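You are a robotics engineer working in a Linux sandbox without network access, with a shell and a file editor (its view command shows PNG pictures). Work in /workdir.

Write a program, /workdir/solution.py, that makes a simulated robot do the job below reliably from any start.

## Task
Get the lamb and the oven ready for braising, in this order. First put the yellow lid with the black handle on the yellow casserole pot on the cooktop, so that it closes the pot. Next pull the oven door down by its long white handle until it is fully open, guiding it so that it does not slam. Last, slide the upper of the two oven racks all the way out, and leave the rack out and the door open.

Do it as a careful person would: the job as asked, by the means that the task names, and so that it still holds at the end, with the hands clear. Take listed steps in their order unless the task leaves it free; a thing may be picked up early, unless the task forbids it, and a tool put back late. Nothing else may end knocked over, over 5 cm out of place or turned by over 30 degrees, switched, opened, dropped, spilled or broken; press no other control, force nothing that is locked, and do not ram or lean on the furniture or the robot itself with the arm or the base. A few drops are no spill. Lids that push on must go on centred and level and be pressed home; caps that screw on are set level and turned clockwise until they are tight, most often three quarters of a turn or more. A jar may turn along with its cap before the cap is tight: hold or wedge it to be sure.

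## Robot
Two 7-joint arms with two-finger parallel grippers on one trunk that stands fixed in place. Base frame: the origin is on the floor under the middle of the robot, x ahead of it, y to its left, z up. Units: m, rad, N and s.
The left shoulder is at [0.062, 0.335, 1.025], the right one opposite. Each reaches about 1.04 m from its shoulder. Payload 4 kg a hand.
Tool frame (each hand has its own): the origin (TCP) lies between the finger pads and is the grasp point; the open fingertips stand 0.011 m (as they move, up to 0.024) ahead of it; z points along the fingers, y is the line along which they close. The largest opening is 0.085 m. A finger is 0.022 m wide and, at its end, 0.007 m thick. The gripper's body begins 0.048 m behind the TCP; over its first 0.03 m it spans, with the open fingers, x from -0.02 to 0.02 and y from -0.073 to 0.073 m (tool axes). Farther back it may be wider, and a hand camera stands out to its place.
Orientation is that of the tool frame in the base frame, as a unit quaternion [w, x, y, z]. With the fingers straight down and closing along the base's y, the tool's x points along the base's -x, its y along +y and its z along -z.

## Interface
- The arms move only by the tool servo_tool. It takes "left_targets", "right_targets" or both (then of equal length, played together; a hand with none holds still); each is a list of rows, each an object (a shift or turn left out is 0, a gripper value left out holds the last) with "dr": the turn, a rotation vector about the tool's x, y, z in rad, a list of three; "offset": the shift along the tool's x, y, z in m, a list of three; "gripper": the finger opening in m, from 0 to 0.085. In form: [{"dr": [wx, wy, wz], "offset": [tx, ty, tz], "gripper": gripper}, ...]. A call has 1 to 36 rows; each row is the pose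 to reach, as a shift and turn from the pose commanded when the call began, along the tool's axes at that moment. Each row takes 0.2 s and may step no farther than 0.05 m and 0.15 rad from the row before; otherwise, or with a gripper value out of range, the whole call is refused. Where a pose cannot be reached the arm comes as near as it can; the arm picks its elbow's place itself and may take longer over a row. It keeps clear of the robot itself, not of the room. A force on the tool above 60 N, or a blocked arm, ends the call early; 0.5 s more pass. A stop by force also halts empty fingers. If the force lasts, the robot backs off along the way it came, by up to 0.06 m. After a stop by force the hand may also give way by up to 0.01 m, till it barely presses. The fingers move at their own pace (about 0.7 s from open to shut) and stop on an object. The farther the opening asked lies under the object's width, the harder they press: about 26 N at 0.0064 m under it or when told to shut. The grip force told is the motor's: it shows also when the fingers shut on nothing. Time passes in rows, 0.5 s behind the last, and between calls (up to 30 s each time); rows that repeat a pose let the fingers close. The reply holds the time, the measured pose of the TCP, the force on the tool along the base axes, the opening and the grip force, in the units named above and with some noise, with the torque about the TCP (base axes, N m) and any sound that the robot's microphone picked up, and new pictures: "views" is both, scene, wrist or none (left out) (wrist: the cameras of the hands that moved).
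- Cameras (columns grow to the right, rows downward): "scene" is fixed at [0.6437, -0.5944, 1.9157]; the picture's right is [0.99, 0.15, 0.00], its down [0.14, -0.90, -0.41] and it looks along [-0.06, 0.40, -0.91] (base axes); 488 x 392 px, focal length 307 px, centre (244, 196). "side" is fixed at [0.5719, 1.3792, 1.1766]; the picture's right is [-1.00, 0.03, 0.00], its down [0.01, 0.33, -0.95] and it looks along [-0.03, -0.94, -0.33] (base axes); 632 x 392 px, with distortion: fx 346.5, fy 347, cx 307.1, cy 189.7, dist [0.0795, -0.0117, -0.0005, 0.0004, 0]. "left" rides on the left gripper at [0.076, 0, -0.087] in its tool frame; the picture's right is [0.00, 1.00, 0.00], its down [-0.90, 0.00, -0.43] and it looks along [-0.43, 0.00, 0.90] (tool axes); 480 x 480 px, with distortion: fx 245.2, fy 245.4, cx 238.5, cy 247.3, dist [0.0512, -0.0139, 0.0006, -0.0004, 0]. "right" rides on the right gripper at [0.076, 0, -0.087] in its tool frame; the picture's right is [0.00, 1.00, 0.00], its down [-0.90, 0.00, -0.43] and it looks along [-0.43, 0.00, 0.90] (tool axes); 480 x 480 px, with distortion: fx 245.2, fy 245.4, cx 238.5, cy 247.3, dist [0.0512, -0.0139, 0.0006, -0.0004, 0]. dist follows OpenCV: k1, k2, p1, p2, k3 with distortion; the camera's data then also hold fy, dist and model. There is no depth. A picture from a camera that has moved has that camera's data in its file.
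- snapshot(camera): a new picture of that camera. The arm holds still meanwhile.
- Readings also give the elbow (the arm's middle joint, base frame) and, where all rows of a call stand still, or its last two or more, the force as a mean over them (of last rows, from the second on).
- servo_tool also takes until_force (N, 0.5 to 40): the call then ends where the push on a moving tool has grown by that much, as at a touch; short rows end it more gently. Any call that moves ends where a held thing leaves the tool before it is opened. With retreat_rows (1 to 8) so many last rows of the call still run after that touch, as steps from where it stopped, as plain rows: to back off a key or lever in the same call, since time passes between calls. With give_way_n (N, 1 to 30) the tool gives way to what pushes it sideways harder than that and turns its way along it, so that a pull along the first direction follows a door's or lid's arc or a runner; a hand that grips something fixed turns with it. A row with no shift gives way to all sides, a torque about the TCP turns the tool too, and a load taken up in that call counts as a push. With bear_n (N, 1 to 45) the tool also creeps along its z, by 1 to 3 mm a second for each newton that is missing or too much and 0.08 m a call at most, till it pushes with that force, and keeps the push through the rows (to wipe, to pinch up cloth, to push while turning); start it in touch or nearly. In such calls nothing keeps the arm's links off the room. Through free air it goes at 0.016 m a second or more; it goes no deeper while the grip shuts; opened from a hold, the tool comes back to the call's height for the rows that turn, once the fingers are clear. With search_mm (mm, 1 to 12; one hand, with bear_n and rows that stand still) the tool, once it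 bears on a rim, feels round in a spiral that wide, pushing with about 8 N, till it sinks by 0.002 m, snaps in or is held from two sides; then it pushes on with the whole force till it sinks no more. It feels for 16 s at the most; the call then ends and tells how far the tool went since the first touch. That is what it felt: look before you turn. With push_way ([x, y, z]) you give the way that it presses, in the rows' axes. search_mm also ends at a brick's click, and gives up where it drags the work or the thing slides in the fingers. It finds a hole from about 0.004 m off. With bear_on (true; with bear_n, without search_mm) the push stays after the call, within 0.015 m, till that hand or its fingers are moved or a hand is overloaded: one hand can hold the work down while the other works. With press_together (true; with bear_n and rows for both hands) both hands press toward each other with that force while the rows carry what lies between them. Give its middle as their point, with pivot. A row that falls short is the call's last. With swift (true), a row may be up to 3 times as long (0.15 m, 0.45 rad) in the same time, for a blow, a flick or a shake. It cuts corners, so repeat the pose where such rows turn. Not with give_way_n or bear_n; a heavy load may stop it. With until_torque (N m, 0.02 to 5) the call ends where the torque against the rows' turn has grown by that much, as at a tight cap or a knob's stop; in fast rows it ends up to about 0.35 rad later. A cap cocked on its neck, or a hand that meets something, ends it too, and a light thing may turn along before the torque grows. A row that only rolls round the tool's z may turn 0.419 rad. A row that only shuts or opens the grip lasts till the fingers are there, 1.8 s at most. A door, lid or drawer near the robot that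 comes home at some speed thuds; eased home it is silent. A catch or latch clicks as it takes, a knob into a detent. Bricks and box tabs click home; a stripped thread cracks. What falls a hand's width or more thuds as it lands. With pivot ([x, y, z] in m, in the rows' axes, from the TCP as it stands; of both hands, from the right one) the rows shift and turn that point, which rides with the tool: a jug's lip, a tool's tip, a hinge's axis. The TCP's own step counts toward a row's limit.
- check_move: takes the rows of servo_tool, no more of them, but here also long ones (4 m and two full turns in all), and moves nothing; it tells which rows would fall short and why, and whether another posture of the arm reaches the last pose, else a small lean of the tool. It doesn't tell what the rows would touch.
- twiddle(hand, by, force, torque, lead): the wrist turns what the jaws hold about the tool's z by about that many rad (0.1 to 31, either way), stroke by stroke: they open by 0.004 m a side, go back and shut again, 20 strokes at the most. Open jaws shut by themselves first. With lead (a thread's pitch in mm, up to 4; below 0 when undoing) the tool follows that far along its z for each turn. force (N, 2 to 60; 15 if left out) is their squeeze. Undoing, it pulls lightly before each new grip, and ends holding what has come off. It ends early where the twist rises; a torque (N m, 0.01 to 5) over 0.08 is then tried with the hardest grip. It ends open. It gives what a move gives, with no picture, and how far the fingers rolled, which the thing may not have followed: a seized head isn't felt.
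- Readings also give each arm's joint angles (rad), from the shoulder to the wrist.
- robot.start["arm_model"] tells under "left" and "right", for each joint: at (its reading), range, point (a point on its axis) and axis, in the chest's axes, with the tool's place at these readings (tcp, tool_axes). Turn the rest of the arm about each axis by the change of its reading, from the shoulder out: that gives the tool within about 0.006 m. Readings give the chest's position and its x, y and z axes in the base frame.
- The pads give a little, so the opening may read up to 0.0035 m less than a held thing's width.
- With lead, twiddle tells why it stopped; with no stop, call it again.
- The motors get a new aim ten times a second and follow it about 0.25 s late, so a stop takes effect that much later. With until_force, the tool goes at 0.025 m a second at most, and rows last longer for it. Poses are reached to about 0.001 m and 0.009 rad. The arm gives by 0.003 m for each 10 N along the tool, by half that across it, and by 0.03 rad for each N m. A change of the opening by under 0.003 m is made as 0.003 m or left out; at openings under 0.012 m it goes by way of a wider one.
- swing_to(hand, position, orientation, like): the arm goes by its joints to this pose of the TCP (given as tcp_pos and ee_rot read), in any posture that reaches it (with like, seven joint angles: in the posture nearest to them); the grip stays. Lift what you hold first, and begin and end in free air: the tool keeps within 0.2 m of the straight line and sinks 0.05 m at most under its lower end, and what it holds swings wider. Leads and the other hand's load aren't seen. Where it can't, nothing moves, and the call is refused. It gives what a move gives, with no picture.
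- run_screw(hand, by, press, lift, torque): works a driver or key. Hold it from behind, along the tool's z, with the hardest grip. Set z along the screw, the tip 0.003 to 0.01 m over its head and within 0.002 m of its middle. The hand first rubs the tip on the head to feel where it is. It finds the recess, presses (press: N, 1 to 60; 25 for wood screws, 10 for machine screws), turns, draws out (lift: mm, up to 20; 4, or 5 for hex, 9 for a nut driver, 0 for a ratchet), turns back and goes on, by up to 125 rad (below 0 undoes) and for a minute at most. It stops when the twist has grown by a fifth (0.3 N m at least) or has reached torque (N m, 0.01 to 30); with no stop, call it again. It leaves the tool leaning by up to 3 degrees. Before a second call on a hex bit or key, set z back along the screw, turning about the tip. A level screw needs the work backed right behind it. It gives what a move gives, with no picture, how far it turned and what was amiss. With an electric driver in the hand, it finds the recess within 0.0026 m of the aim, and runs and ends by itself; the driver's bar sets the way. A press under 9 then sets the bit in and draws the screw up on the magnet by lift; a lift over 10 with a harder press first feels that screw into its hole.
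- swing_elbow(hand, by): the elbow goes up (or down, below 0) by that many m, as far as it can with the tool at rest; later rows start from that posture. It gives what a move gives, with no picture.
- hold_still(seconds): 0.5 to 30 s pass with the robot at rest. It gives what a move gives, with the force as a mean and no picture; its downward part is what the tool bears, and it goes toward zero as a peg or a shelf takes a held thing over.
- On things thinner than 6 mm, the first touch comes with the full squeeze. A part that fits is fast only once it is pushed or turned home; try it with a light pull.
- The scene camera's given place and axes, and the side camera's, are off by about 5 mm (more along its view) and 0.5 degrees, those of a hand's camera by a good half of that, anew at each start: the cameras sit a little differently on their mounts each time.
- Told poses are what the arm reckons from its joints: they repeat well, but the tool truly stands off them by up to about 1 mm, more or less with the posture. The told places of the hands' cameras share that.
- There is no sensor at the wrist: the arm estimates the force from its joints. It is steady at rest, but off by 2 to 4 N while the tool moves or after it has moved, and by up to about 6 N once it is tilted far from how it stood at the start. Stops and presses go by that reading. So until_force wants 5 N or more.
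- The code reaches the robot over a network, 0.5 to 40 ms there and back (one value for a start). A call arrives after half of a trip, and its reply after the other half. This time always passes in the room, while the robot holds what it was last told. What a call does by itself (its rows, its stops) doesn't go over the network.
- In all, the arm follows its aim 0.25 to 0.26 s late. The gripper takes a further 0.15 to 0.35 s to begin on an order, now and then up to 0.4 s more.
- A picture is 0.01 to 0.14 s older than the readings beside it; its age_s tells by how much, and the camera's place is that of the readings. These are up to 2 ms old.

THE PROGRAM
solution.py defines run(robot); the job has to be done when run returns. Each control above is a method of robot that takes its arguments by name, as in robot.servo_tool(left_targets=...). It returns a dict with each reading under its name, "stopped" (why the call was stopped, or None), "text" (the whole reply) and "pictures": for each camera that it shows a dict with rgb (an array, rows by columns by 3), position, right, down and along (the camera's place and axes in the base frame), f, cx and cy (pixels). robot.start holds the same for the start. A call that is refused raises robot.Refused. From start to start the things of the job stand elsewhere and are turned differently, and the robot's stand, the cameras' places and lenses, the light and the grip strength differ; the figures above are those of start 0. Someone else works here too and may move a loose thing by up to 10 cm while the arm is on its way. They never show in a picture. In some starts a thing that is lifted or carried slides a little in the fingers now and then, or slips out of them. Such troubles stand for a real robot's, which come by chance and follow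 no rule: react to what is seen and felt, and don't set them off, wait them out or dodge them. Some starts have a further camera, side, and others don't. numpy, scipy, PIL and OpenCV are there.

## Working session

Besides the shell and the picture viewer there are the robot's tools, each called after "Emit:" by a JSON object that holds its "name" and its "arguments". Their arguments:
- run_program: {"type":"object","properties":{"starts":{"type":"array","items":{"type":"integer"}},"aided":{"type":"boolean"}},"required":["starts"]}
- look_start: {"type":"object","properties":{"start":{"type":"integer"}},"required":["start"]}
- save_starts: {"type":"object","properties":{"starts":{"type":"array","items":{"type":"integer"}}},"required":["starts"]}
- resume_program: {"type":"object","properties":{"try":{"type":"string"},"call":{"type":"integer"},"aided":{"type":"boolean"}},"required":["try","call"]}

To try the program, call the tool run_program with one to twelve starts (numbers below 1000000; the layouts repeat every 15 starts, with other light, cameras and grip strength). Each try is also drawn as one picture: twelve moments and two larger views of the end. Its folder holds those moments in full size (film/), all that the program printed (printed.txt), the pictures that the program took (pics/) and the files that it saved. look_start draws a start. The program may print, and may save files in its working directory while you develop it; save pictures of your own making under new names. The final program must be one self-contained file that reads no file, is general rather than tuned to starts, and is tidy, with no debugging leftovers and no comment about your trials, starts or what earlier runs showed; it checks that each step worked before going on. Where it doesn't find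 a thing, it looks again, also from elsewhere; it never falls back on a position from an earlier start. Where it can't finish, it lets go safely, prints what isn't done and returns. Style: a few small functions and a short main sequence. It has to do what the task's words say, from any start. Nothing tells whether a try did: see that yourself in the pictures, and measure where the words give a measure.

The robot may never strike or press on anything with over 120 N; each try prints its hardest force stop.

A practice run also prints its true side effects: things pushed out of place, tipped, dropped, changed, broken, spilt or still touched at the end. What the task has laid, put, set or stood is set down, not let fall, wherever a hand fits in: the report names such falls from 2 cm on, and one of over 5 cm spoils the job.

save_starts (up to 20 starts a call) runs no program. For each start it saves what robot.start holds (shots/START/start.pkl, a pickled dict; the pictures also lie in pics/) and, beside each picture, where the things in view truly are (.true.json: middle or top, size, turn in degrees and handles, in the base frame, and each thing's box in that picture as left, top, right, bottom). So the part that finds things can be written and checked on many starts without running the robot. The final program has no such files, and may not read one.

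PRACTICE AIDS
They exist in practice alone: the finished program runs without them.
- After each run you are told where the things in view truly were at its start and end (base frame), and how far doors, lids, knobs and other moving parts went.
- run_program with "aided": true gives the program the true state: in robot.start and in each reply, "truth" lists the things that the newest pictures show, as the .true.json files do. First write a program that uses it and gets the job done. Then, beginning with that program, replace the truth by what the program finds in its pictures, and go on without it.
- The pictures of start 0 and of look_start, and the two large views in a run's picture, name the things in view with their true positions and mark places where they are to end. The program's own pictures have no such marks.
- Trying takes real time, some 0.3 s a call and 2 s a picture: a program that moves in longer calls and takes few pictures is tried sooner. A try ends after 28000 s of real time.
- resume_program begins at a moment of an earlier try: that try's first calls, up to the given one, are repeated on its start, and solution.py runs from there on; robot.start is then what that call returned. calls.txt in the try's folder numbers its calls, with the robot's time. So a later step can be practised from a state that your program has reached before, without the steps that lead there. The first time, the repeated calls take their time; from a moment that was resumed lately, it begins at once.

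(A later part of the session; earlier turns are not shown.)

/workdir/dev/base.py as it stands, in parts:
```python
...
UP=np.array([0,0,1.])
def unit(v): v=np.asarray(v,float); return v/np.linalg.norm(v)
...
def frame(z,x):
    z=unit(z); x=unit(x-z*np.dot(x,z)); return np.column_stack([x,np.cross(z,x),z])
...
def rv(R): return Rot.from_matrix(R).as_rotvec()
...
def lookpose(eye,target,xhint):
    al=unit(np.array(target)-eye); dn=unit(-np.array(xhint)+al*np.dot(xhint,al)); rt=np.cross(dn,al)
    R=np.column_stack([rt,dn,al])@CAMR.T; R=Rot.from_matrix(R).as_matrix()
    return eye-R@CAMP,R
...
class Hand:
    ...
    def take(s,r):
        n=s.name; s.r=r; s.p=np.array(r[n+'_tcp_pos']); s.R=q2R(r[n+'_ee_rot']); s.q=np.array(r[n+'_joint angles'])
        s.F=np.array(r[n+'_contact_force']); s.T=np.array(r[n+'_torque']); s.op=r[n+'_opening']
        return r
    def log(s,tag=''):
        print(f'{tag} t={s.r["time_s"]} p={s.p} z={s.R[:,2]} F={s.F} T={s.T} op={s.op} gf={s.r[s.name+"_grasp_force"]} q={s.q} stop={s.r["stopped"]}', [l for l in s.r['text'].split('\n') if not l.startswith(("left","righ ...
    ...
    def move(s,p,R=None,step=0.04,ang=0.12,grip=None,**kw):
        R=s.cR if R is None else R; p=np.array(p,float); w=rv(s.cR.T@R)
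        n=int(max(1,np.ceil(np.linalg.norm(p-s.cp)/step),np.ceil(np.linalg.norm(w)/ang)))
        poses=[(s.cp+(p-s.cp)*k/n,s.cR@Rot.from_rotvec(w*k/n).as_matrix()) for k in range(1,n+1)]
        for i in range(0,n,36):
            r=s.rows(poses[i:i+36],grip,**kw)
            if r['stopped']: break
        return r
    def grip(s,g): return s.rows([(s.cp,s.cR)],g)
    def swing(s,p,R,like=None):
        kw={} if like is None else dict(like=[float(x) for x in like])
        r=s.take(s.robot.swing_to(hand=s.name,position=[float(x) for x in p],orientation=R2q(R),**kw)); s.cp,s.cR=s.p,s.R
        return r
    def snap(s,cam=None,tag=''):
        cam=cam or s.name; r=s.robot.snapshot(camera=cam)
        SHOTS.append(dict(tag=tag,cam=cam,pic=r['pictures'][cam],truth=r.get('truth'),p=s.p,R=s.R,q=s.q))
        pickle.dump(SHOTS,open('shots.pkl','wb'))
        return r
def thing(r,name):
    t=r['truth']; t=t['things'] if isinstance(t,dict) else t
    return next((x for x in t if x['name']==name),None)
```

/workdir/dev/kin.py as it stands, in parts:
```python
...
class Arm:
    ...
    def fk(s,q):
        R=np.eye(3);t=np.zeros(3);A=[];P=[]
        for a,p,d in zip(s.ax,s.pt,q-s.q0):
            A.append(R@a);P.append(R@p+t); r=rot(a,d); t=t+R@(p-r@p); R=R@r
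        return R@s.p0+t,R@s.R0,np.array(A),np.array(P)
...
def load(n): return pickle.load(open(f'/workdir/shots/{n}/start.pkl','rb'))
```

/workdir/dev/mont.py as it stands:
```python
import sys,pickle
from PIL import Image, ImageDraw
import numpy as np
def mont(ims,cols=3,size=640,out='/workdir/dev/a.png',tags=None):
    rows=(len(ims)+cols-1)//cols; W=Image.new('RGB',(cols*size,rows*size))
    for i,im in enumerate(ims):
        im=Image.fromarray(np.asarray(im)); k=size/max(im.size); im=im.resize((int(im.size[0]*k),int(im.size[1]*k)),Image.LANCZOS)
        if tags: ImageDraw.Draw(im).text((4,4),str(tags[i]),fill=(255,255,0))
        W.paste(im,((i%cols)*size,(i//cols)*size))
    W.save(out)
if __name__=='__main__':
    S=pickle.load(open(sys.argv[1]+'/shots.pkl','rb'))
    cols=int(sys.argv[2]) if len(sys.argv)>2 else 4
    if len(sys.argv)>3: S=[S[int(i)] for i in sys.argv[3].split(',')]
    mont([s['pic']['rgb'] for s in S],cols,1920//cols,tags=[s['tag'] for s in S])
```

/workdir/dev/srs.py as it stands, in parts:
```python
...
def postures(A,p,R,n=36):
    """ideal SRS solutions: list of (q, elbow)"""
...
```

```bash
cd /workdir; cat > dev/e10.py <<'E'
def lean(az,tilt):
    d=np.array([np.cos(az),np.sin(az),0]); return frame(d*np.sin(tilt)-UP*np.cos(tilt),d*np.cos(tilt)+UP*np.sin(tilt))
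def run(robot):
    L=Hand(robot,'left');H=Hand(robot,'right')
    lid=thing(robot.start,'casserole lid'); pot=thing(robot.start,'casserole pot')
    paz=np.radians(pot['yaw']+180); laz=paz+(np.radians(lid['yaw'])-paz+np.pi/2)%np.pi-np.pi/2
    h=np.array(lid['handles'][0]); pc=np.array(pot['centre']); dd=np.array([np.cos(paz),np.sin(paz),0]); ee=np.cross(UP,dd)
    d=thing(robot.start,'oven door'); piv=np.array(d['pivot']); a=-unit(d['axis']); n=np.cross(UP,a); O=piv*[1,1,0]
    def rep(tag,r):
        l=thing(r,'casserole lid'); p=thing(r,'casserole pot'); e=np.array(l['centre'])-p['centre']; print('  ',tag,'off %.4f %.4f z %.3f'%(e@dd,e@ee,l['centre'][2]),'yaw',l['yaw'],'tilt',l['tilt'],'pot',p['centre'],p['yaw']); return l
    p,R=lookpose(np.array([0.38,0.36,1.15]),np.array([0.9,0.1,0.55]),UP); L.swing(p,R,like=[-0.5,0.5,0,1.8,0,0,0]); L.log('survey'); L.snap(tag='survey')
    p,R=lookpose(O+n*0.42+UP*1.02,O+UP*0.55,UP); L.move(p,R); L.log('front'); L.snap(tag='front')
    p,R=lookpose(pc+ee*0.48+UP*0.25,pc+UP*0.0,UP); L.move(L.cp+UP*0.12); L.move(p,R); L.log('obs'); L.snap(tag='obs')
    H.move(H.cp,lean(np.radians(100),0)); H.move(h+UP*0.2,lean(laz,0)); H.log('over'); H.snap(tag='over20')
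    H.move(h+UP*0.08); H.snap(tag='over8')
    H.move(h,step=0.02); H.grip(0); H.log('grip'); H.snap(tag='grip')
    H.move(h+UP*0.015,step=0.01); H.log('lift')
    st=O-a*0.55-n*0.17+UP*h[2]
    H.move(st+UP*0.015,lean(paz,0),step=0.03); H.log('stage')
    H.move(st-UP*0.002,step=0.005); H.log('down')
    H.grip(0.085); l=rep('staged',H.snap(tag='staged')); st=np.array(l['handles'][0])
    T=lean(paz,np.radians(60)); off=-dd*0.02+UP*0.008
    H.move(st+UP*0.08); H.move(st+UP*0.16-dd*0.03,T); H.log('tilted'); H.snap(tag='tilt16')
    H.move(st+off+UP*0.05); H.snap(tag='tilt5')
    H.move(st+off,step=0.02); H.grip(0); H.log('grip2'); H.snap(tag='grip2')
    H.move(H.cp+UP*0.135,step=0.02); H.log('lift2'); rep('lift2',H.snap(tag='lift2')); L.snap(tag='Llift')
    top=np.r_[pc[:2],1.092]+off
    for i,(ox,oy) in enumerate([(0,0),(0.004,0),(0,0.004),(-0.007,0),(0,-0.007),(0.011,0),(0,0.011)]):
        t=top+dd*ox+ee*oy
        H.move(t+UP*0.02,step=0.03); H.log('above'); rep('above',H.snap(tag='above') if i==0 else L.snap(tag='Labove'))
        if i==0: L.snap(tag='Labove')
        H.move(t-UP*0.02,step=0.004,until_force=20); H.log('down'); rep('down',L.snap(tag='Ldown'))
        H.grip(0.05); l=rep(f'let {ox} {oy}',L.snap(tag='Llet'))
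        if i==0:
            q=H.cp; H.move(q+UP*0.08-dd*0.05,grip=0.085); H.snap(tag='back'); L.snap(tag='Lback'); H.snap('scene',tag='scene'); H.move(q,grip=0.05)
        H.move(np.array(l['handles'][0])+off,step=0.01); H.grip(0); H.move(H.cp+UP*0.025,step=0.01)
    H.move(top,step=0.01); H.grip(0.05)
E
cat dev/base.py dev/e10.py > solution.py
```

```text
(no output)
```

Emit:
{"name": "run_program", "arguments": {"starts": [2], "aided": true}}

```text
start 2: the program crashed; ended at 0 s after 1 calls; force stops 0; side effects: none; picture: runs/018_start2/film.png
truly, at the start (base frame, m): casserole lid middle [0.444, -0.477, 0.952], turned 148.0 degrees; casserole pot middle [0.958, -0.345, 0.97], turned -150.0 degrees; oven door middle [0.869, 0.092, 0.516], turned to -0.0 degrees (shut 0.0, open 88.0)
truly, at the end (base frame, m): casserole lid middle [0.444, -0.477, 0.952], turned 148.0 degrees; casserole pot middle [0.958, -0.345, 0.97], turned -150.0 degrees; oven door middle [0.869, 0.092, 0.516], turned to -0.0 degrees (shut 0.0, open 88.0)
truly, parts that move: oven door turns from 0 (shut) to 88 (open) degrees: -0 at the start, -0 to -0 on the way, -0 at the end
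Traceback (most recent call last):
  File "solution.py", line 66, in run
    p,R=lookpose(np.array([0.38,0.36,1.15]),np.array([0.9,0.1,0.55]),UP); L.swing(p,R,like=[-0.5,0.5,0,1.8,0,0,0]); L.log('survey'); L.snap(tag='survey')
                                                                          ~~~~~~~^^^^^^^^^^^^^^^^^^^^^^^^^^^^^^^^^
  File "solution.py", line 46, in swing
    r=s.take(s.robot.swing_to(hand=s.name,position=[float(x) for x in p],orientation=R2q(R),**kw)); s.cp,s.cR=s.p,s.R
             ~~~~~~~~~~~~~~~~^^^^^^^^^^^^^^^^^^^^^^^^^^^^^^^^^^^^^^^^^^^^^^^^^^^^^^^^^^^^^^^^^^^^
Refused: it found no way there; nothing moved
```

```bash
cd /workdir; python3 - <<'E'
s=open('dev/e10.py').read()
s=s.replace("p,R=lookpose(np.array([0.38,0.36,1.15]),np.array([0.9,0.1,0.55]),UP); L.swing(p,R,like=[-0.5,0.5,0,1.8,0,0,0]);","L.swing([0.55,0.33,1.17],lean(np.radians(-30),np.radians(48)),like=[-0.4,0.1,0,1.7,-0.9,0.7,0.7]);")
s=s.replace("p,R=lookpose(O+n*0.42+UP*1.02,O+UP*0.55,UP); L.move(p,R);","L.move(O+n*0.36+UP*0.92,frame(-n-UP*0.6,UP));")
s=s.replace("p,R=lookpose(pc+ee*0.48+UP*0.25,pc+UP*0.0,UP); L.move(L.cp+UP*0.12); L.move(p,R);","L.move(L.cp+UP*0.2); L.move(pc+ee*0.40+UP*0.15,frame(-ee-UP*0.3,UP));")
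open('dev/e10.py','w').write(s)
E
cat dev/base.py dev/e10.py > solution.py
```

```text
(no output)
```

Emit:
{"name": "run_program", "arguments": {"starts": [2], "aided": true}}

```text
start 2: the program ran to its end; ended at 112 s after 102 calls; force stops 0; side effects: none; picture: runs/019_start2/film.png
truly, at the start (base frame, m): casserole lid middle [0.444, -0.477, 0.952], turned 148.0 degrees; casserole pot middle [0.958, -0.345, 0.97], turned -150.0 degrees; oven door middle [0.869, 0.092, 0.516], turned to -0.0 degrees (shut 0.0, open 88.0)
truly, at the end (base frame, m): casserole lid middle [0.959, -0.346, 1.058], turned -150.0 degrees; casserole pot middle [0.961, -0.344, 0.97], turned -151.0 degrees; oven door middle [0.869, 0.092, 0.516], turned to -0.0 degrees (shut 0.0, open 88.0); back right burner knob middle [0.703, -0.038, 0.848], turned to 0.0 degrees (shut 0.0, open 190.0); oven dial middle [0.851, 0.111, 0.848], turned to 0.0 degrees (shut 0.0, open 240.0); front right burner knob middle [0.632, -0.109, 0.848], turned to 0.0 degrees (shut 0.0, open 190.0); back left burner knob middle [1.0, 0.259, 0.848], turned to 0.0 degrees (shut 0.0, open 190.0)
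truly, parts that move: oven door turns from 0 (shut) to 88 (open) degrees: -0 at the start, -0 to -0 on the way, -0 at the end; oven dial turns from 0 (shut) to 240 (open) degrees: 0 at the start, 0 to 0 on the way, 0 at the end; back left burner knob turns from 0 (shut) to 190 (open) degrees: 0 at the start, 0 to 0 on the way, 0 at the end; back right burner knob turns from 0 (shut) to 190 (open) degrees: 0 at the start, 0 to 0 on the way, 0 at the end; front right burner knob turns from 0 (shut) to 190 (open) degrees: 0 at the start, 0 to 0 on the way, 0 at the end; top kitchen unit drawer slides from 0 (shut) to 635 (open) mm: 0 at the start, 0 to 0 on the way, 0 at the end; second kitchen unit drawer slides from 0 (shut) to 635 (open) mm: 0 at the start, 0 to 0 on the way, 0 at the end
0.0219 gf=22.0 q=[-0.194  1.007  0.202  0.543 -1.044  0.976  1.094] stop=None []
   above off -0.0036 -0.0002 z 1.058 yaw -150.0 tilt 0 pot [0.96, -0.345, 0.97] -150.0
down t=76.9 p=[ 0.9386 -0.355   1.0964] z=[ 0.7618  0.4364 -0.4788] F=[9.8 2.6 7.4] T=[ 0.03 -0.02 -0.2 ] op=0.0219 gf=21.8 q=[-0.202  0.974  0.15   0.654 -1.084  0.892  1.208] stop=None []
   down off -0.0036 -0.0002 z 1.058 yaw -150.0 tilt 0 pot [0.96, -0.345, 0.97] -150.0
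   let -0.007 0 off -0.0036 -0.0002 z 1.058 yaw -150.0 tilt 0 pot [0.96, -0.345, 0.97] -150.0
above t=83.0 p=[ 0.9434 -0.3557  1.0975] z=[ 0.7298  0.4388 -0.5242] F=[-7.7  6.2 -5.2] T=[-0.47  0.58  0.2 ] op=0.0219 gf=21.3 q=[-0.201  1.042  0.202  0.457 -1.011  1.012  1.037] stop=None []
   above off -0.0001 -0.0022 z 1.058 yaw -150.0 tilt 0 pot [0.96, -0.345, 0.97] -150.0
down t=85.8 p=[ 0.9432 -0.3558  1.0966] z=[ 0.7541  0.4407 -0.4868] F=[-3.7  3.8  7.4] T=[0.1  0.39 0.1 ] op=0.0219 gf=21.9 q=[-0.209  1.007  0.15   0.576 -1.049  0.929  1.152] stop=None []
   down off -0.0001 -0.0022 z 1.058 yaw -150.0 tilt 0 pot [0.96, -0.345, 0.97] -150.0
   let 0 -0.007 off -0.0001 -0.0022 z 1.058 yaw -150.0 tilt 0 pot [0.96, -0.345, 0.97] -150.0
above t=91.9 p=[ 0.9478 -0.3526  1.0977] z=[ 0.7287  0.4331 -0.5305] F=[-11.   -0.3  -5.3] T=[-0.44  0.47  0.15] op=0.0219 gf=21.7 q=[-0.197  1.061  0.197  0.41  -0.983  1.019  0.997] stop=None []
   above off 0.0031 -0.0006 z 1.058 yaw -150.0 tilt 0 pot [0.962, -0.345, 0.97] -150.0
down t=94.7 p=[ 0.9483 -0.3524  1.0965] z=[ 0.7597  0.4338 -0.4844] F=[-5.6 -2.4 12. ] T=[-0.04  0.4   0.12] op=0.0219 gf=21.3 q=[-0.202  1.016  0.14   0.557 -1.025  0.913  1.126] stop=None []
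   down off 0.0040 -0.0011 z 1.058 yaw -150.0 tilt 0 pot [0.962, -0.345, 0.97] -150.0
   let 0.011 0 off 0.0040 -0.0011 z 1.058 yaw -150.0 tilt 0 pot [0.962, -0.345, 0.97] -150.0
above t=101.0 p=[ 0.9408 -0.3518  1.0976] z=[ 0.7443  0.4191 -0.5199] F=[10.7 -4.4 -5.7] T=[-0.14  0.05  0.01] op=0.0219 gf=22.3 q=[-0.19   0.991  0.155  0.569 -0.983  0.932  1.073] stop=None []
   above off -0.0021 0.0024 z 1.058 yaw -151.0 tilt 0 pot [0.962, -0.345, 0.97] -150.0
down t=103.8 p=[ 0.9391 -0.3518  1.0965] z=[ 0.769   0.4221 -0.4801] F=[10.7 -4.5 10.8] T=[ 0.06  0.12 -0.16] op=0.0219 gf=21.6 q=[-0.208  0.962  0.098  0.675 -1.028  0.852  1.194] stop=None []
   down off -0.0021 0.0024 z 1.058 yaw -151.0 tilt 0 pot [0.961, -0.344, 0.97] -151.0
   let 0 0.011 off -0.0021 0.0024 z 1.058 yaw -151.0 tilt 0 pot [0.961, -0.344, 0.97] -151.0
```

```bash
cd /workdir; cut -c1-230 runs/019_start2/printed.txt | head -28; python3 dev/mont.py runs/019_start2 4 0,1,2,4,7,8,10,11,12,13,16,17
```

```text
survey t=4.8 p=[0.55   0.3298 1.1704] z=[ 0.6391 -0.3713 -0.6736] F=[ 2.1  2.2 -0.2] T=[-0.27  0.24 -0.22] op=0.0852 gf=0.0 q=[-0.714  0.026 -0.342  1.761 -0.794  0.932  1.253] stop=None []
front t=6.7 p=[0.6055 0.3573 0.9191] z=[ 0.6105 -0.6068 -0.509 ] F=[-1.   2.7 -1.5] T=[-0.41 -0.22  0.11] op=0.0852 gf=0.1 q=[-0.887  0.752 -0.501  1.948 -1.325  0.684  2.487] stop=None []
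obs t=11.0 p=[0.76   0.0018 1.122 ] z=[ 0.4831 -0.8284 -0.2835] F=[-0.4  2.4 -1.1] T=[-0.29 -0.14  0.12] op=0.0852 gf=0.0 q=[-0.188  0.791 -0.616  1.3   -1.173  0.564  1.834] stop=None []
over t=18.5 p=[ 0.4437 -0.4776  1.1826] z=[-0.0025 -0.0014 -1.    ] F=[-1.  -0.3 -0.4] T=[-0.08 -0.14  0.13] op=0.0852 gf=0.0 q=[ 0.045  0.262  0.604  1.15  -0.147  1.773 -0.051] stop=None []
grip t=22.9 p=[ 0.4437 -0.4768  0.9829] z=[-0.0011 -0.0038 -1.    ] F=[ 0.2 -0.7 -0.5] T=[-0.04  0.05 -0.28] op=0.0216 gf=21.5 q=[ 0.044  0.326  0.548  1.719 -0.18   1.148 -0.009] stop=None []
lift t=23.8 p=[ 0.444  -0.4768  0.9966] z=[-0.0069 -0.0022 -1.    ] F=[ -0.2  -0.1 -14.9] T=[ 0.06 -0.06 -0.06] op=0.0216 gf=21.5 q=[ 0.047  0.314  0.55   1.686 -0.168  1.196 -0.016] stop=None []
stage t=26.5 p=[ 0.5905 -0.4067  0.9953] z=[-0.0044  0.0009 -1.    ] F=[  0.3   0.2 -16.5] T=[-0.04  0.05 -0.05] op=0.0216 gf=21.4 q=[ 0.009  0.585  0.281  1.225 -0.157  1.356  0.778] stop=None []
down t=27.8 p=[ 0.5904 -0.4063  0.9831] z=[-0.0033 -0.003  -1.    ] F=[-0.5 -1.1 -8.5] T=[0.18 0.18 0.12] op=0.0216 gf=21.8 q=[ 0.009  0.59   0.276  1.257 -0.154  1.316  0.787] stop=None []
   staged off -0.3483 0.1307 z 0.952 yaw -150.0 tilt 0 pot [0.958, -0.345, 0.97] -150.0
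tilted t=33.7 p=[ 0.5646 -0.4211  1.1431] z=[ 0.7502  0.4328 -0.4999] F=[ 1.1  0.4 -0.2] T=[-0.21  0.2   0.  ] op=0.0852 gf=0.0 q=[-0.569  0.171  0.148  1.869 -1.225  1.082  1.855] stop=None []
grip2 t=37.5 p=[ 0.5741 -0.4159  0.9904] z=[ 0.749   0.4352 -0.4997] F=[ 0.5 -0.5  0.9] T=[-0.07  0.37 -0.1 ] op=0.0219 gf=22.1 q=[-0.586  0.443  0.105  2.103 -1.564  0.981  2.433] stop=None []
lift2 t=40.2 p=[ 0.5736 -0.4162  1.1258] z=[ 0.7471  0.4307 -0.5063] F=[  0.2  -0.3 -16.6] T=[-0.09  0.37 -0.02] op=0.0219 gf=21.6 q=[-0.552  0.197  0.134  1.888 -1.251  1.042  1.894] stop=None []
   lift2 off -0.3488 0.1298 z 1.087 yaw -150.0 tilt 1 pot [0.958, -0.345, 0.97] -150.0
above t=43.4 p=[ 0.9416 -0.3536  1.0991] z=[ 0.7364  0.4336 -0.5192] F=[-2.1  1.2 -7. ] T=[-0.27  0.28 -0.08] op=0.0219 gf=22.0 q=[-0.18   1.018  0.255  0.515 -1.075  0.993  1.068] stop=None []
   above off -0.0041 -0.0011 z 1.060 yaw -151.0 tilt 1 pot [0.96, -0.344, 0.97] -150.0
down t=46.2 p=[ 0.9414 -0.3543  1.0984] z=[ 0.7639  0.4355 -0.4762] F=[5.2 0.6 5.3] T=[0.19 0.35 0.1 ] op=0.0219 gf=21.6 q=[-0.188  0.981  0.197  0.635 -1.119  0.906  1.194] stop=None []
   down off -0.0046 -0.0020 z 1.060 yaw -150.0 tilt 1 pot [0.96, -0.344, 0.97] -150.0
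   let 0 0 off -0.0046 -0.0020 z 1.060 yaw -150.0 tilt 1 pot [0.96, -0.344, 0.97] -150.0
above t=56.5 p=[ 0.9443 -0.3542  1.099 ] z=[ 0.7343  0.4343 -0.5217] F=[-8.3 -0.8 -4.2] T=[-0.14 -0.09  0.15] op=0.0219 gf=21.9 q=[-0.194  1.035  0.211  0.469 -1.021  1.002  1.042] stop=None []
   above off 0.0026 -0.0015 z 1.058 yaw -150.0 tilt 0 pot [0.96, -0.345, 0.97] -150.0
down t=59.3 p=[ 0.9441 -0.3542  1.0981] z=[ 0.7624  0.4356 -0.4785] F=[ 0.1 -2.5 10.6] T=[ 0.08  0.04 -0.04] op=0.0219 gf=21.7 q=[-0.187  0.995  0.202  0.604 -1.112  0.918  1.178] stop=None []
   down off 0.0026 -0.0015 z 1.058 yaw -150.0 tilt 0 pot [0.96, -0.345, 0.97] -150.0
   let 0.004 0 off 0.0026 -0.0015 z 1.058 yaw -150.0 tilt 0 pot [0.96, -0.345, 0.97] -150.0
above t=65.2 p=[ 0.9414 -0.3536  1.0976] z=[ 0.7377  0.4305 -0.5201] F=[ 3.6 -1.5 -6.6] T=[-0.2   0.32  0.23] op=0.0219 gf=22.3 q=[-0.182  1.011  0.234  0.531 -1.052  0.979  1.072] stop=None []
   above off -0.0009 0.0005 z 1.058 yaw -151.0 tilt 0 pot [0.96, -0.345, 0.97] -150.0
down t=68.0 p=[ 0.9398 -0.3527  1.0967] z=[ 0.7634  0.4299 -0.482 ] F=[ 3.7 -3.2  7.9] T=[0.21 0.17 0.  ] op=0.0219 gf=21.5 q=[-0.188  0.974  0.18   0.648 -1.096  0.897  1.192] stop=None []
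   down off -0.0012 0.0019 z 1.058 yaw -150.0 tilt 0 pot [0.96, -0.345, 0.97] -150.0
   let 0 0.004 off -0.0012 0.0019 z 1.058 yaw -150.0 tilt 0 pot [0.96, -0.345, 0.97] -150.0
```

View /workdir/dev/a.png

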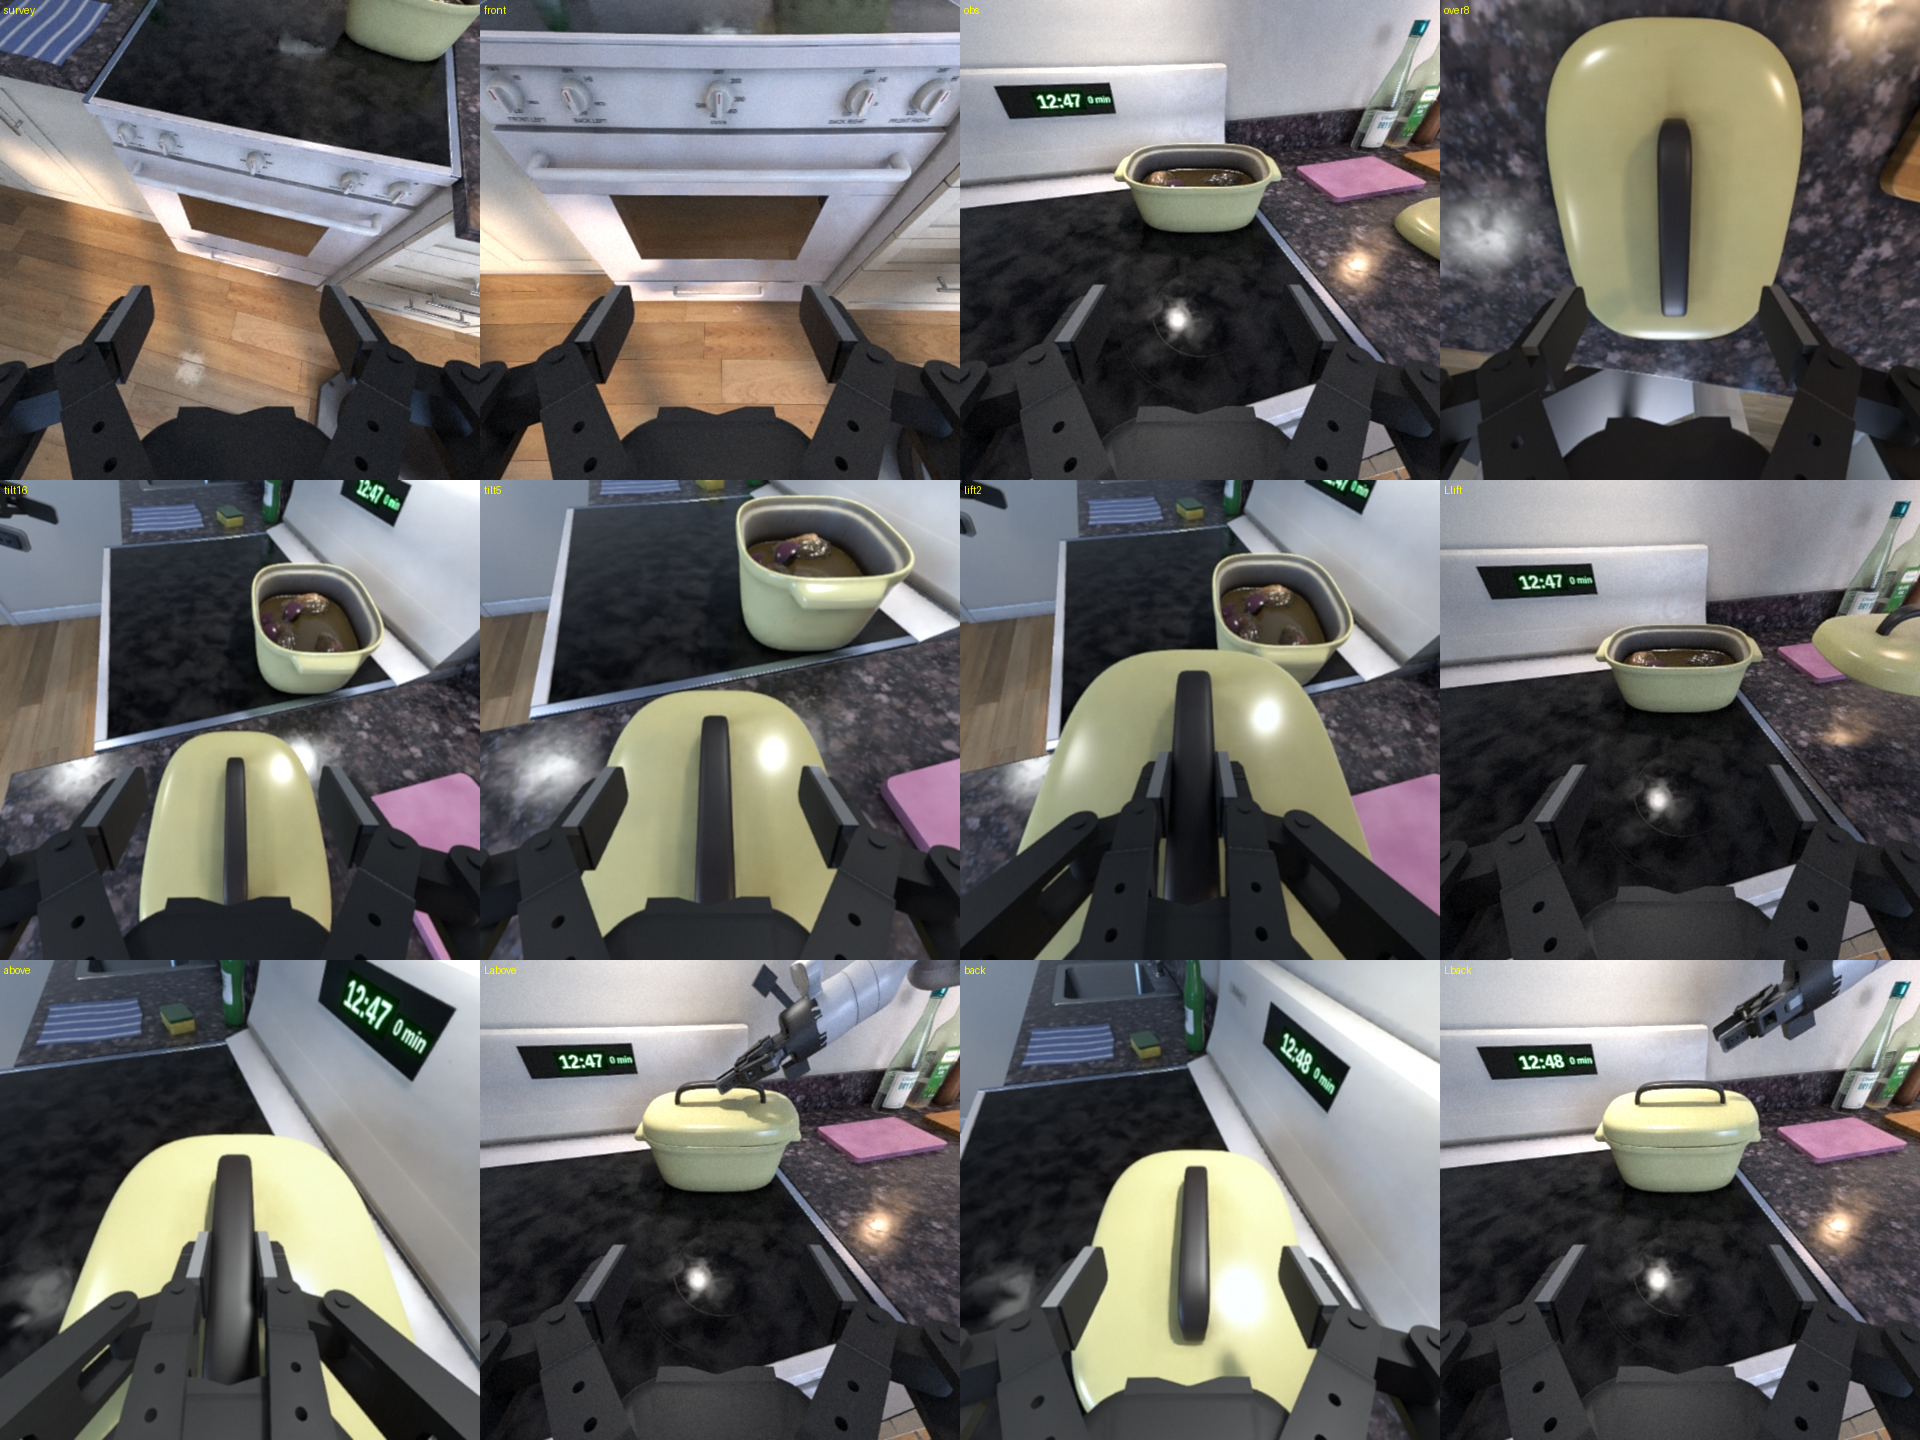

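```bash
cd /workdir; sed -n 24,42p runs/019_start2/calls.txt; cat > dev/e11.py <<'E'
def run(robot):
    robot.start=robot.hold_still(seconds=0.5)
    H=Hand(robot,'right')
    def log(tag):
        print(tag,'cmd',H.cp,'err',H.p-H.cp,'rot',rv(H.cR.T@H.R),'F',H.F,'q',H.q,[l for l in H.r['text'].split('\n') if not l.startswith(('left_','right_','chest','time_s')) and 'allow a turn' not in l])
    H.move(H.cp+UP*0.035); log('up')
    p0=H.cp; p1=np.array([0.941,-0.355,p0[2]])
    for f in (0.5,0.7,0.8,0.9,1):
        H.move(p0+(p1-p0)*f,step=0.02); log(f)
    for i in range(2): H.take(robot.hold_still(seconds=2)); log('still')
    for i in range(7): H.move(H.cp-UP*0.01,step=0.005); log('down')
    H.take(robot.hold_still(seconds=2)); log('still')
E
cat dev/base.py dev/e11.py > solution.py
```

```text
24 34.8 s servo_tool
25 34.9 s snapshot
26 36.0 s servo_tool
27 37.5 s servo_tool
28 37.5 s snapshot
29 40.2 s servo_tool
30 40.2 s snapshot
31 40.3 s snapshot
32 43.4 s servo_tool
33 43.5 s snapshot
34 43.5 s snapshot
35 46.2 s servo_tool
36 46.2 s snapshot
37 48.6 s servo_tool
38 48.6 s snapshot
39 50.5 s servo_tool
40 50.5 s snapshot
41 50.5 s snapshot
42 50.6 s snapshot
```

Emit:
{"name": "resume_program", "arguments": {"try": "runs/019_start2", "call": 29, "aided": true}}

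```text
start 2: the program ran to its end; ended at 68 s after 17 calls; force stops 0; side effects: casserole lid is still touched; picture: runs/020_start2/film.png
truly, at the start (base frame, m): casserole lid middle [0.444, -0.477, 0.952], turned 148.0 degrees; casserole pot middle [0.958, -0.345, 0.97], turned -150.0 degrees; oven door middle [0.869, 0.092, 0.516], turned to -0.0 degrees (shut 0.0, open 88.0)
truly, at the end (base frame, m): casserole lid middle [0.936, -0.351, 1.061], turned -150.0 degrees; casserole pot middle [0.958, -0.345, 0.97], turned -150.0 degrees; oven door middle [0.869, 0.092, 0.516], turned to -0.0 degrees (shut 0.0, open 88.0); lamb shank middle [1.025, -0.303, 0.956], turned 117.0 degrees; back right burner knob middle [0.703, -0.038, 0.848], turned to 0.0 degrees (shut 0.0, open 190.0); oven dial middle [0.851, 0.111, 0.848], turned to 0.0 degrees (shut 0.0, open 240.0); front right burner knob middle [0.632, -0.109, 0.848], turned to 0.0 degrees (shut 0.0, open 190.0); pink cutting board middle [0.672, -0.672, 0.922], turned -135.0 degrees; back left burner knob middle [1.0, 0.259, 0.848], turned to 0.0 degrees (shut 0.0, open 190.0)
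truly, parts that move: oven door turns from 0 (shut) to 88 (open) degrees: -0 at the start, -0 to -0 on the way, -0 at the end; oven dial turns from 0 (shut) to 240 (open) degrees: 0 at the start, 0 to 0 on the way, 0 at the end; back left burner knob turns from 0 (shut) to 190 (open) degrees: 0 at the start, 0 to 0 on the way, 0 at the end; back right burner knob turns from 0 (shut) to 190 (open) degrees: 0 at the start, 0 to 0 on the way, 0 at the end; front right burner knob turns from 0 (shut) to 190 (open) degrees: 0 at the start, 0 to 0 on the way, 0 at the end; top kitchen unit drawer slides from 0 (shut) to 635 (open) mm: 0 at the start, 0 to 0 on the way, 0 at the end; second kitchen unit drawer slides from 0 (shut) to 635 (open) mm: 0 at the start, 0 to 0 on the way, 0 at the end
22  1.1032] err [0. 0. 0.] rot [0. 0. 0.] F [ 0.6 -0.3 -6.5] q [-0.209  0.974  0.216  0.531 -0.977  1.093  0.963] ['stops so far: 2', 'stopped in row 4 (right hand): the arm was blocked; the commanded pose is now the measured one']
1 cmd [ 0.941  -0.355   1.1608] err [-0.0158 -0.0041 -0.0561] rot [ 0.0125 -0.0354  0.0196] F [-7.9  1.6 -7.6] q [-0.239  1.162  0.318  0.07  -0.99   1.286  0.7  ] ['right hand out of reach, approached as far as the arm can: row 3 (row 3: joint 4 at its end (1 is at the shoulder); short by 0.017 m and 0.0 rad)', 'stops so far: 2']
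still cmd [ 0.941  -0.355   1.1608] err [-0.0158 -0.0041 -0.0561] rot [ 0.0125 -0.0354  0.0196] F [-7.8  1.5 -7.4] q [-0.239  1.164  0.318  0.07  -0.99   1.286  0.7  ] ['stops so far: 2']
still cmd [ 0.941  -0.355   1.1608] err [-0.0157 -0.0041 -0.0561] rot [ 0.0125 -0.0354  0.0196] F [-7.8  1.4 -7.5] q [-0.239  1.164  0.318  0.07  -0.99   1.286  0.7  ] ['stops so far: 2']
down cmd [ 0.941  -0.355   1.1508] err [-0.0163 -0.0042 -0.0463] rot [ 0.0091 -0.0203  0.015 ] F [-3.3 -0.7 -6.7] q [-0.216  1.091  0.297  0.257 -0.998  1.21   0.803] ['stops so far: 2']
down cmd [ 0.941  -0.355   1.1408] err [-0.0168 -0.0042 -0.0369] rot [ 0.0059 -0.0104  0.0117] F [-2.1 -0.1 -6.3] q [-0.209  1.065  0.288  0.321 -1.002  1.176  0.845] ['stops so far: 2']
down cmd [ 0.941  -0.355   1.1308] err [-0.0175 -0.004  -0.0271] rot [0.     0.001  0.0043] F [-2.2 -0.5 -5.3] q [-0.204  1.04   0.276  0.387 -1.009  1.143  0.89 ] ['stops so far: 2']
down cmd [ 0.941  -0.355   1.1208] err [-0.0183 -0.004  -0.0176] rot [-0.0024  0.0133 -0.0014] F [-5.7  0.2  1.8] q [-0.202  1.023  0.264  0.435 -1.016  1.117  0.925] ['stops so far: 2']
down cmd [ 0.941  -0.355   1.1108] err [-0.0188 -0.0041 -0.0081] rot [-0.0057  0.0258 -0.0053] F [-7.9  0.2  8.7] q [-0.201  1.005  0.251  0.487 -1.025  1.086  0.963] ['stops so far: 2']
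down cmd [ 0.941  -0.355   1.1008] err [-0.0181 -0.0037 -0.0009] rot [-0.006   0.0357 -0.0142] F [-3.  -2.2 14.4] q [-0.201  0.998  0.237  0.52  -1.035  1.059  1.004] ['stops so far: 2']
down cmd [ 0.9232 -0.3576  1.0943] err [0. 0. 0.] rot [0. 0. 0.] F [ 0.5  0.3 -4.2] q [-0.201  0.981  0.211  0.586 -1.044  1.014  1.056] ['stops so far: 3', 'stopped in row 3 (right hand): the arm was blocked; the commanded pose is now the measured one']
still cmd [ 0.9232 -0.3576  1.0943] err [0.     0.     0.0001] rot [-0.0017 -0.0004 -0.0009] F [ 0.3  1.9 -3.4] q [-0.199  0.981  0.211  0.586 -1.044  1.014  1.058] ['stops so far: 3']
```

```bash
cd /workdir; cut -c1-400 runs/020_start2/printed.txt | head -8
```

```text
up cmd [ 0.5736 -0.4162  1.1608] err [-0.0002  0.0001 -0.0002] rot [ 0.0026  0.0002 -0.0007] F [  1.1   0.6 -15.6] q [-0.548  0.161  0.14   1.82  -1.199  1.08   1.784] []
0.5 cmd [ 0.7573 -0.3856  1.1608] err [-0.0001  0.0006  0.0007] rot [ 0.0042 -0.0061  0.0036] F [  0.8   0.8 -15.9] q [-0.332  0.489  0.093  1.335 -1.138  0.915  1.478] []
0.7 cmd [ 0.8308 -0.3734  1.1608] err [ 0.002  -0.0001 -0.0117] rot [ 0.0092 -0.0171  0.0127] F [  0.4   0.  -14.2] q [-0.241  0.67   0.164  1.052 -1.105  0.941  1.321] []
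0.8 cmd [ 0.875  -0.3691  1.1021] err [0. 0. 0.] rot [0. 0. 0.] F [ 1.8 -0.2 -8.5] q [-0.223  0.817  0.166  0.89  -1.068  0.944  1.237] ['stops so far: 1', 'stopped in row 2 (right hand): the arm was blocked; the commanded pose is now the measured one']
0.9 cmd [ 0.91   -0.3622  1.1032] err [0. 0. 0.] rot [0. 0. 0.] F [ 0.6 -0.3 -6.5] q [-0.209  0.974  0.216  0.531 -0.977  1.093  0.963] ['stops so far: 2', 'stopped in row 4 (right hand): the arm was blocked; the commanded pose is now the measured one']
1 cmd [ 0.941  -0.355   1.1608] err [-0.0158 -0.0041 -0.0561] rot [ 0.0125 -0.0354  0.0196] F [-7.9  1.6 -7.6] q [-0.239  1.162  0.318  0.07  -0.99   1.286  0.7  ] ['right hand out of reach, approached as far as the arm can: row 3 (row 3: joint 4 at its end (1 is at the shoulder); short by 0.017 m and 0.0 rad)', 'stops so far: 2']
still cmd [ 0.941  -0.355   1.1608] err [-0.0158 -0.0041 -0.0561] rot [ 0.0125 -0.0354  0.0196] F [-7.8  1.5 -7.4] q [-0.239  1.164  0.318  0.07  -0.99   1.286  0.7  ] ['stops so far: 2']
still cmd [ 0.941  -0.355   1.1608] err [-0.0157 -0.0041 -0.0561] rot [ 0.0125 -0.0354  0.0196] F [-7.8  1.4 -7.5] q [-0.239  1.164  0.318  0.07  -0.99   1.286  0.7  ] ['stops so far: 2']
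```

View /workdir/runs/020_start2/film.png

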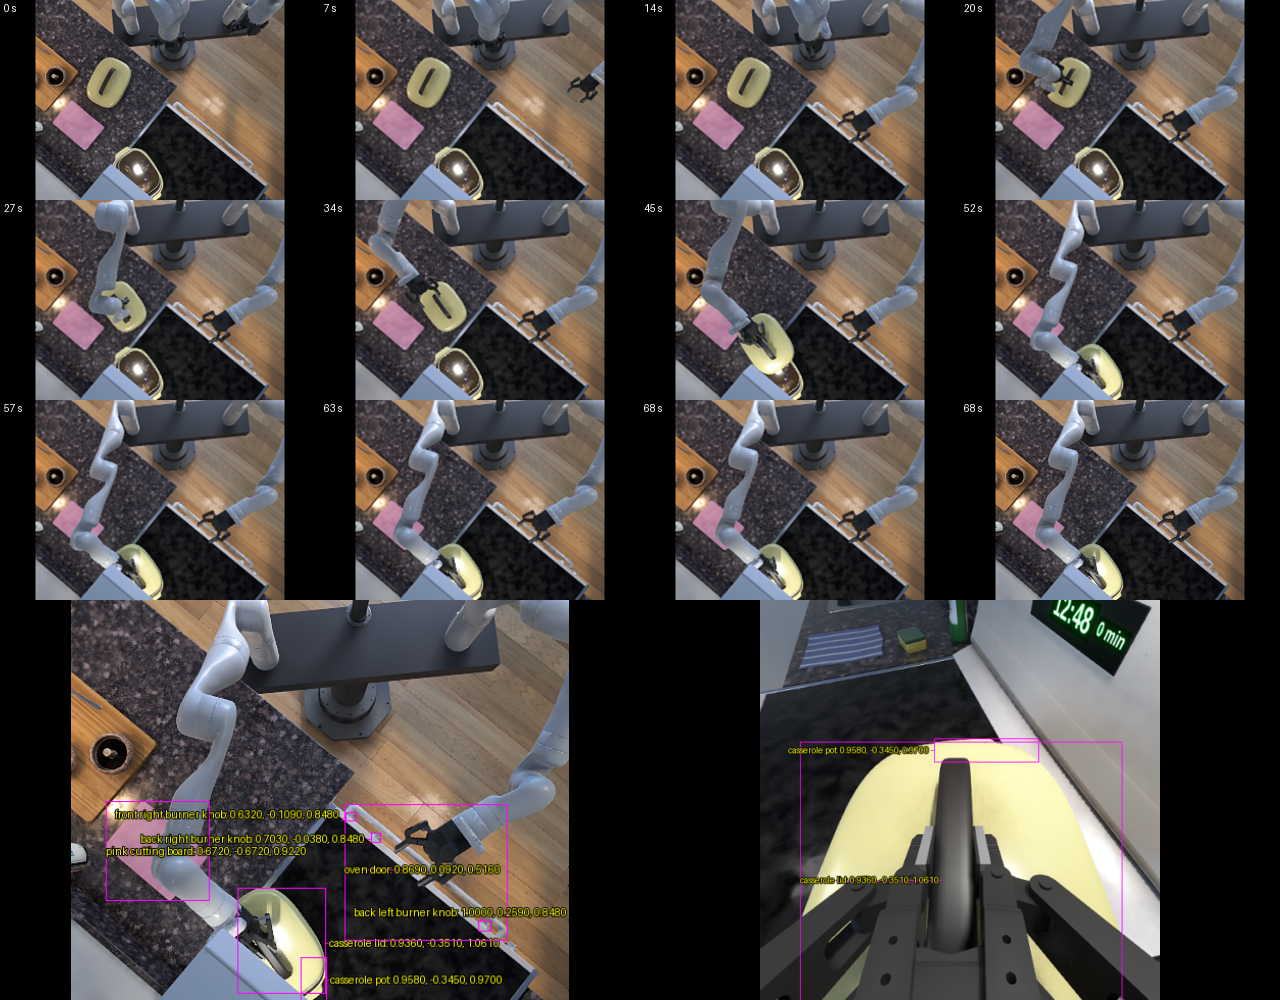

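```bash
cd /workdir; cat > dev/k4.py <<'E'
from srs import *
np.set_printoptions(precision=2,suppress=True,linewidth=200)
A=Arm(load(2),'right'); S=np.array([0.06,-0.33,1.025])
def mom(E,W,z,p,F,k=1):
    ua=unit(E-S); fa=unit(W-E); u=unit(ua*[1,1,0]); ax=np.cross(UP,u)
    ms=[(1.1636,S+.0996*ua),(1.1636,S+.328*ua),(.9302,E+.0755*fa),(.6781,E+.272*fa),(.6781,W+.0455*z),(.5,W+.136*z),(1.1,W+.23*z)]
    M=sum(np.cross(c-S,-UP*9.81*m) for m,c in ms); ML=np.cross(p+z*0.02-S,F)
    M3=sum(np.cross(c-S,-UP*9.81*m) for m,c in ms[2:])
    return M@ax,ML@ax,(M3+ML)@ua
for q,F in [([-0.332,0.489,0.093,1.335,-1.138,0.915,1.478],[0,0,-15.5]),([-0.241,0.67,0.164,1.052,-1.105,0.941,1.321],[0,0,-15.5]),([-0.223,0.817,0.166,0.89,-1.068,0.944,1.237],[1.8,0,-8.5]),([-0.209,0.974,0.216,0.531,-0.977,1.093,0.963],[.6,0,-6.5]),([-0.18,1.018,0.255,0.515,-1.075,0.993,1.068],[-2.1,1.2,-7]),([-0.239,1.164,0.318,0.07,-0.99,1.286,0.7],[-7.8,1.5,-7.4])]:
    p,R,ax,P=A.fk(np.array(q)); m=mom(P[3],P[5],R[:,2],p,np.array(F)); print(p,np.array(m),'%.1f'%(m[0]+m[1]))
d=np.array([np.cos(np.radians(30)),0.5,0])
for pot in ([0.922,-0.38],[0.958,-0.345]):
  for tau in (55,60,65,70,75,80):
    t=np.radians(tau); z=d*np.sin(t)-UP*np.cos(t); p=np.r_[pot,1.108]-d*0.02; out=[]
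    for sw,E,q2,q4,q6 in postures(A,p,frame(z,UP),24):
        m=mom(E,p-0.309*z,z,p,-15.5*UP); out.append((round(np.degrees(sw)),round(m[0]+m[1],1),round(E[2],2)))
    print(pot,tau,[(a,float(b),float(c)) for a,b,c in out if -50<a<125 and a%30==0])
E
cd dev; python3 k4.py
```

```text
[ 0.76 -0.38  1.16] [20.95 10.57 -2.41] 31.5
[ 0.83 -0.37  1.15] [24.48 11.93 -2.37] 36.4
[ 0.88 -0.37  1.1 ] [26.74  7.03 -1.9 ] 33.8
[ 0.91 -0.36  1.1 ] [28.76  5.54 -2.03] 34.3
[ 0.94 -0.35  1.1 ] [29.53  6.03 -1.4 ] 35.6
[ 0.93 -0.36  1.1 ] [30.04  5.8  -2.9 ] 35.8
[0.922, -0.38] 55 [(-30, 41.8, 1.26), (0, 41.3, 1.27), (30, 40.3, 1.26), (60, 39.5, 1.23), (90, 39.6, 1.18), (120, 40.6, 1.13)]
[0.922, -0.38] 60 [(-30, 41.5, 1.27), (0, 40.8, 1.29), (30, 39.4, 1.27), (60, 38.3, 1.23), (90, 38.4, 1.16), (120, 39.6, 1.1)]
[0.922, -0.38] 65 [(-30, 41.2, 1.27), (0, 40.5, 1.29), (30, 38.7, 1.27), (60, 37.3, 1.22), (90, 37.4, 1.15), (120, 38.8, 1.08)]
[0.922, -0.38] 70 [(-30, 41.1, 1.27), (0, 40.3, 1.29), (30, 38.1, 1.27), (60, 36.5, 1.22), (90, 36.5, 1.14), (120, 38.1, 1.06)]
[0.922, -0.38] 75 [(-30, 41.0, 1.27), (0, 40.2, 1.29), (30, 37.8, 1.27), (60, 35.9, 1.21), (90, 35.9, 1.12), (120, 37.5, 1.04)]
[0.922, -0.38] 80 [(-30, 41.0, 1.26), (0, 40.2, 1.29), (30, 37.6, 1.26), (60, 35.5, 1.2), (90, 35.4, 1.11), (120, 37.0, 1.02)]
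[0.958, -0.345] 55 [(-30, 43.7, 1.22), (0, 43.4, 1.23), (30, 43.0, 1.22), (60, 42.8, 1.2), (90, 42.8, 1.17), (120, 43.2, 1.15)]
[0.958, -0.345] 60 [(-30, 43.3, 1.24), (0, 42.8, 1.25), (30, 42.0, 1.24), (60, 41.3, 1.21), (90, 41.4, 1.16), (120, 42.1, 1.12)]
[0.958, -0.345] 65 [(-30, 43.0, 1.25), (0, 42.4, 1.26), (30, 41.2, 1.25), (60, 40.2, 1.21), (90, 40.2, 1.15), (120, 41.3, 1.09)]
[0.958, -0.345] 70 [(-30, 42.8, 1.25), (0, 42.2, 1.27), (30, 40.6, 1.25), (60, 39.3, 1.2), (90, 39.3, 1.14), (120, 40.5, 1.07)]
[0.958, -0.345] 75 [(-30, 42.7, 1.25), (0, 42.0, 1.27), (30, 40.2, 1.25), (60, 38.6, 1.2), (90, 38.6, 1.12), (120, 39.9, 1.05)]
[0.958, -0.345] 80 [(-30, 42.7, 1.24), (0, 42.0, 1.27), (30, 39.9, 1.24), (60, 38.2, 1.19), (90, 38.0, 1.11), (120, 39.3, 1.03)]
```

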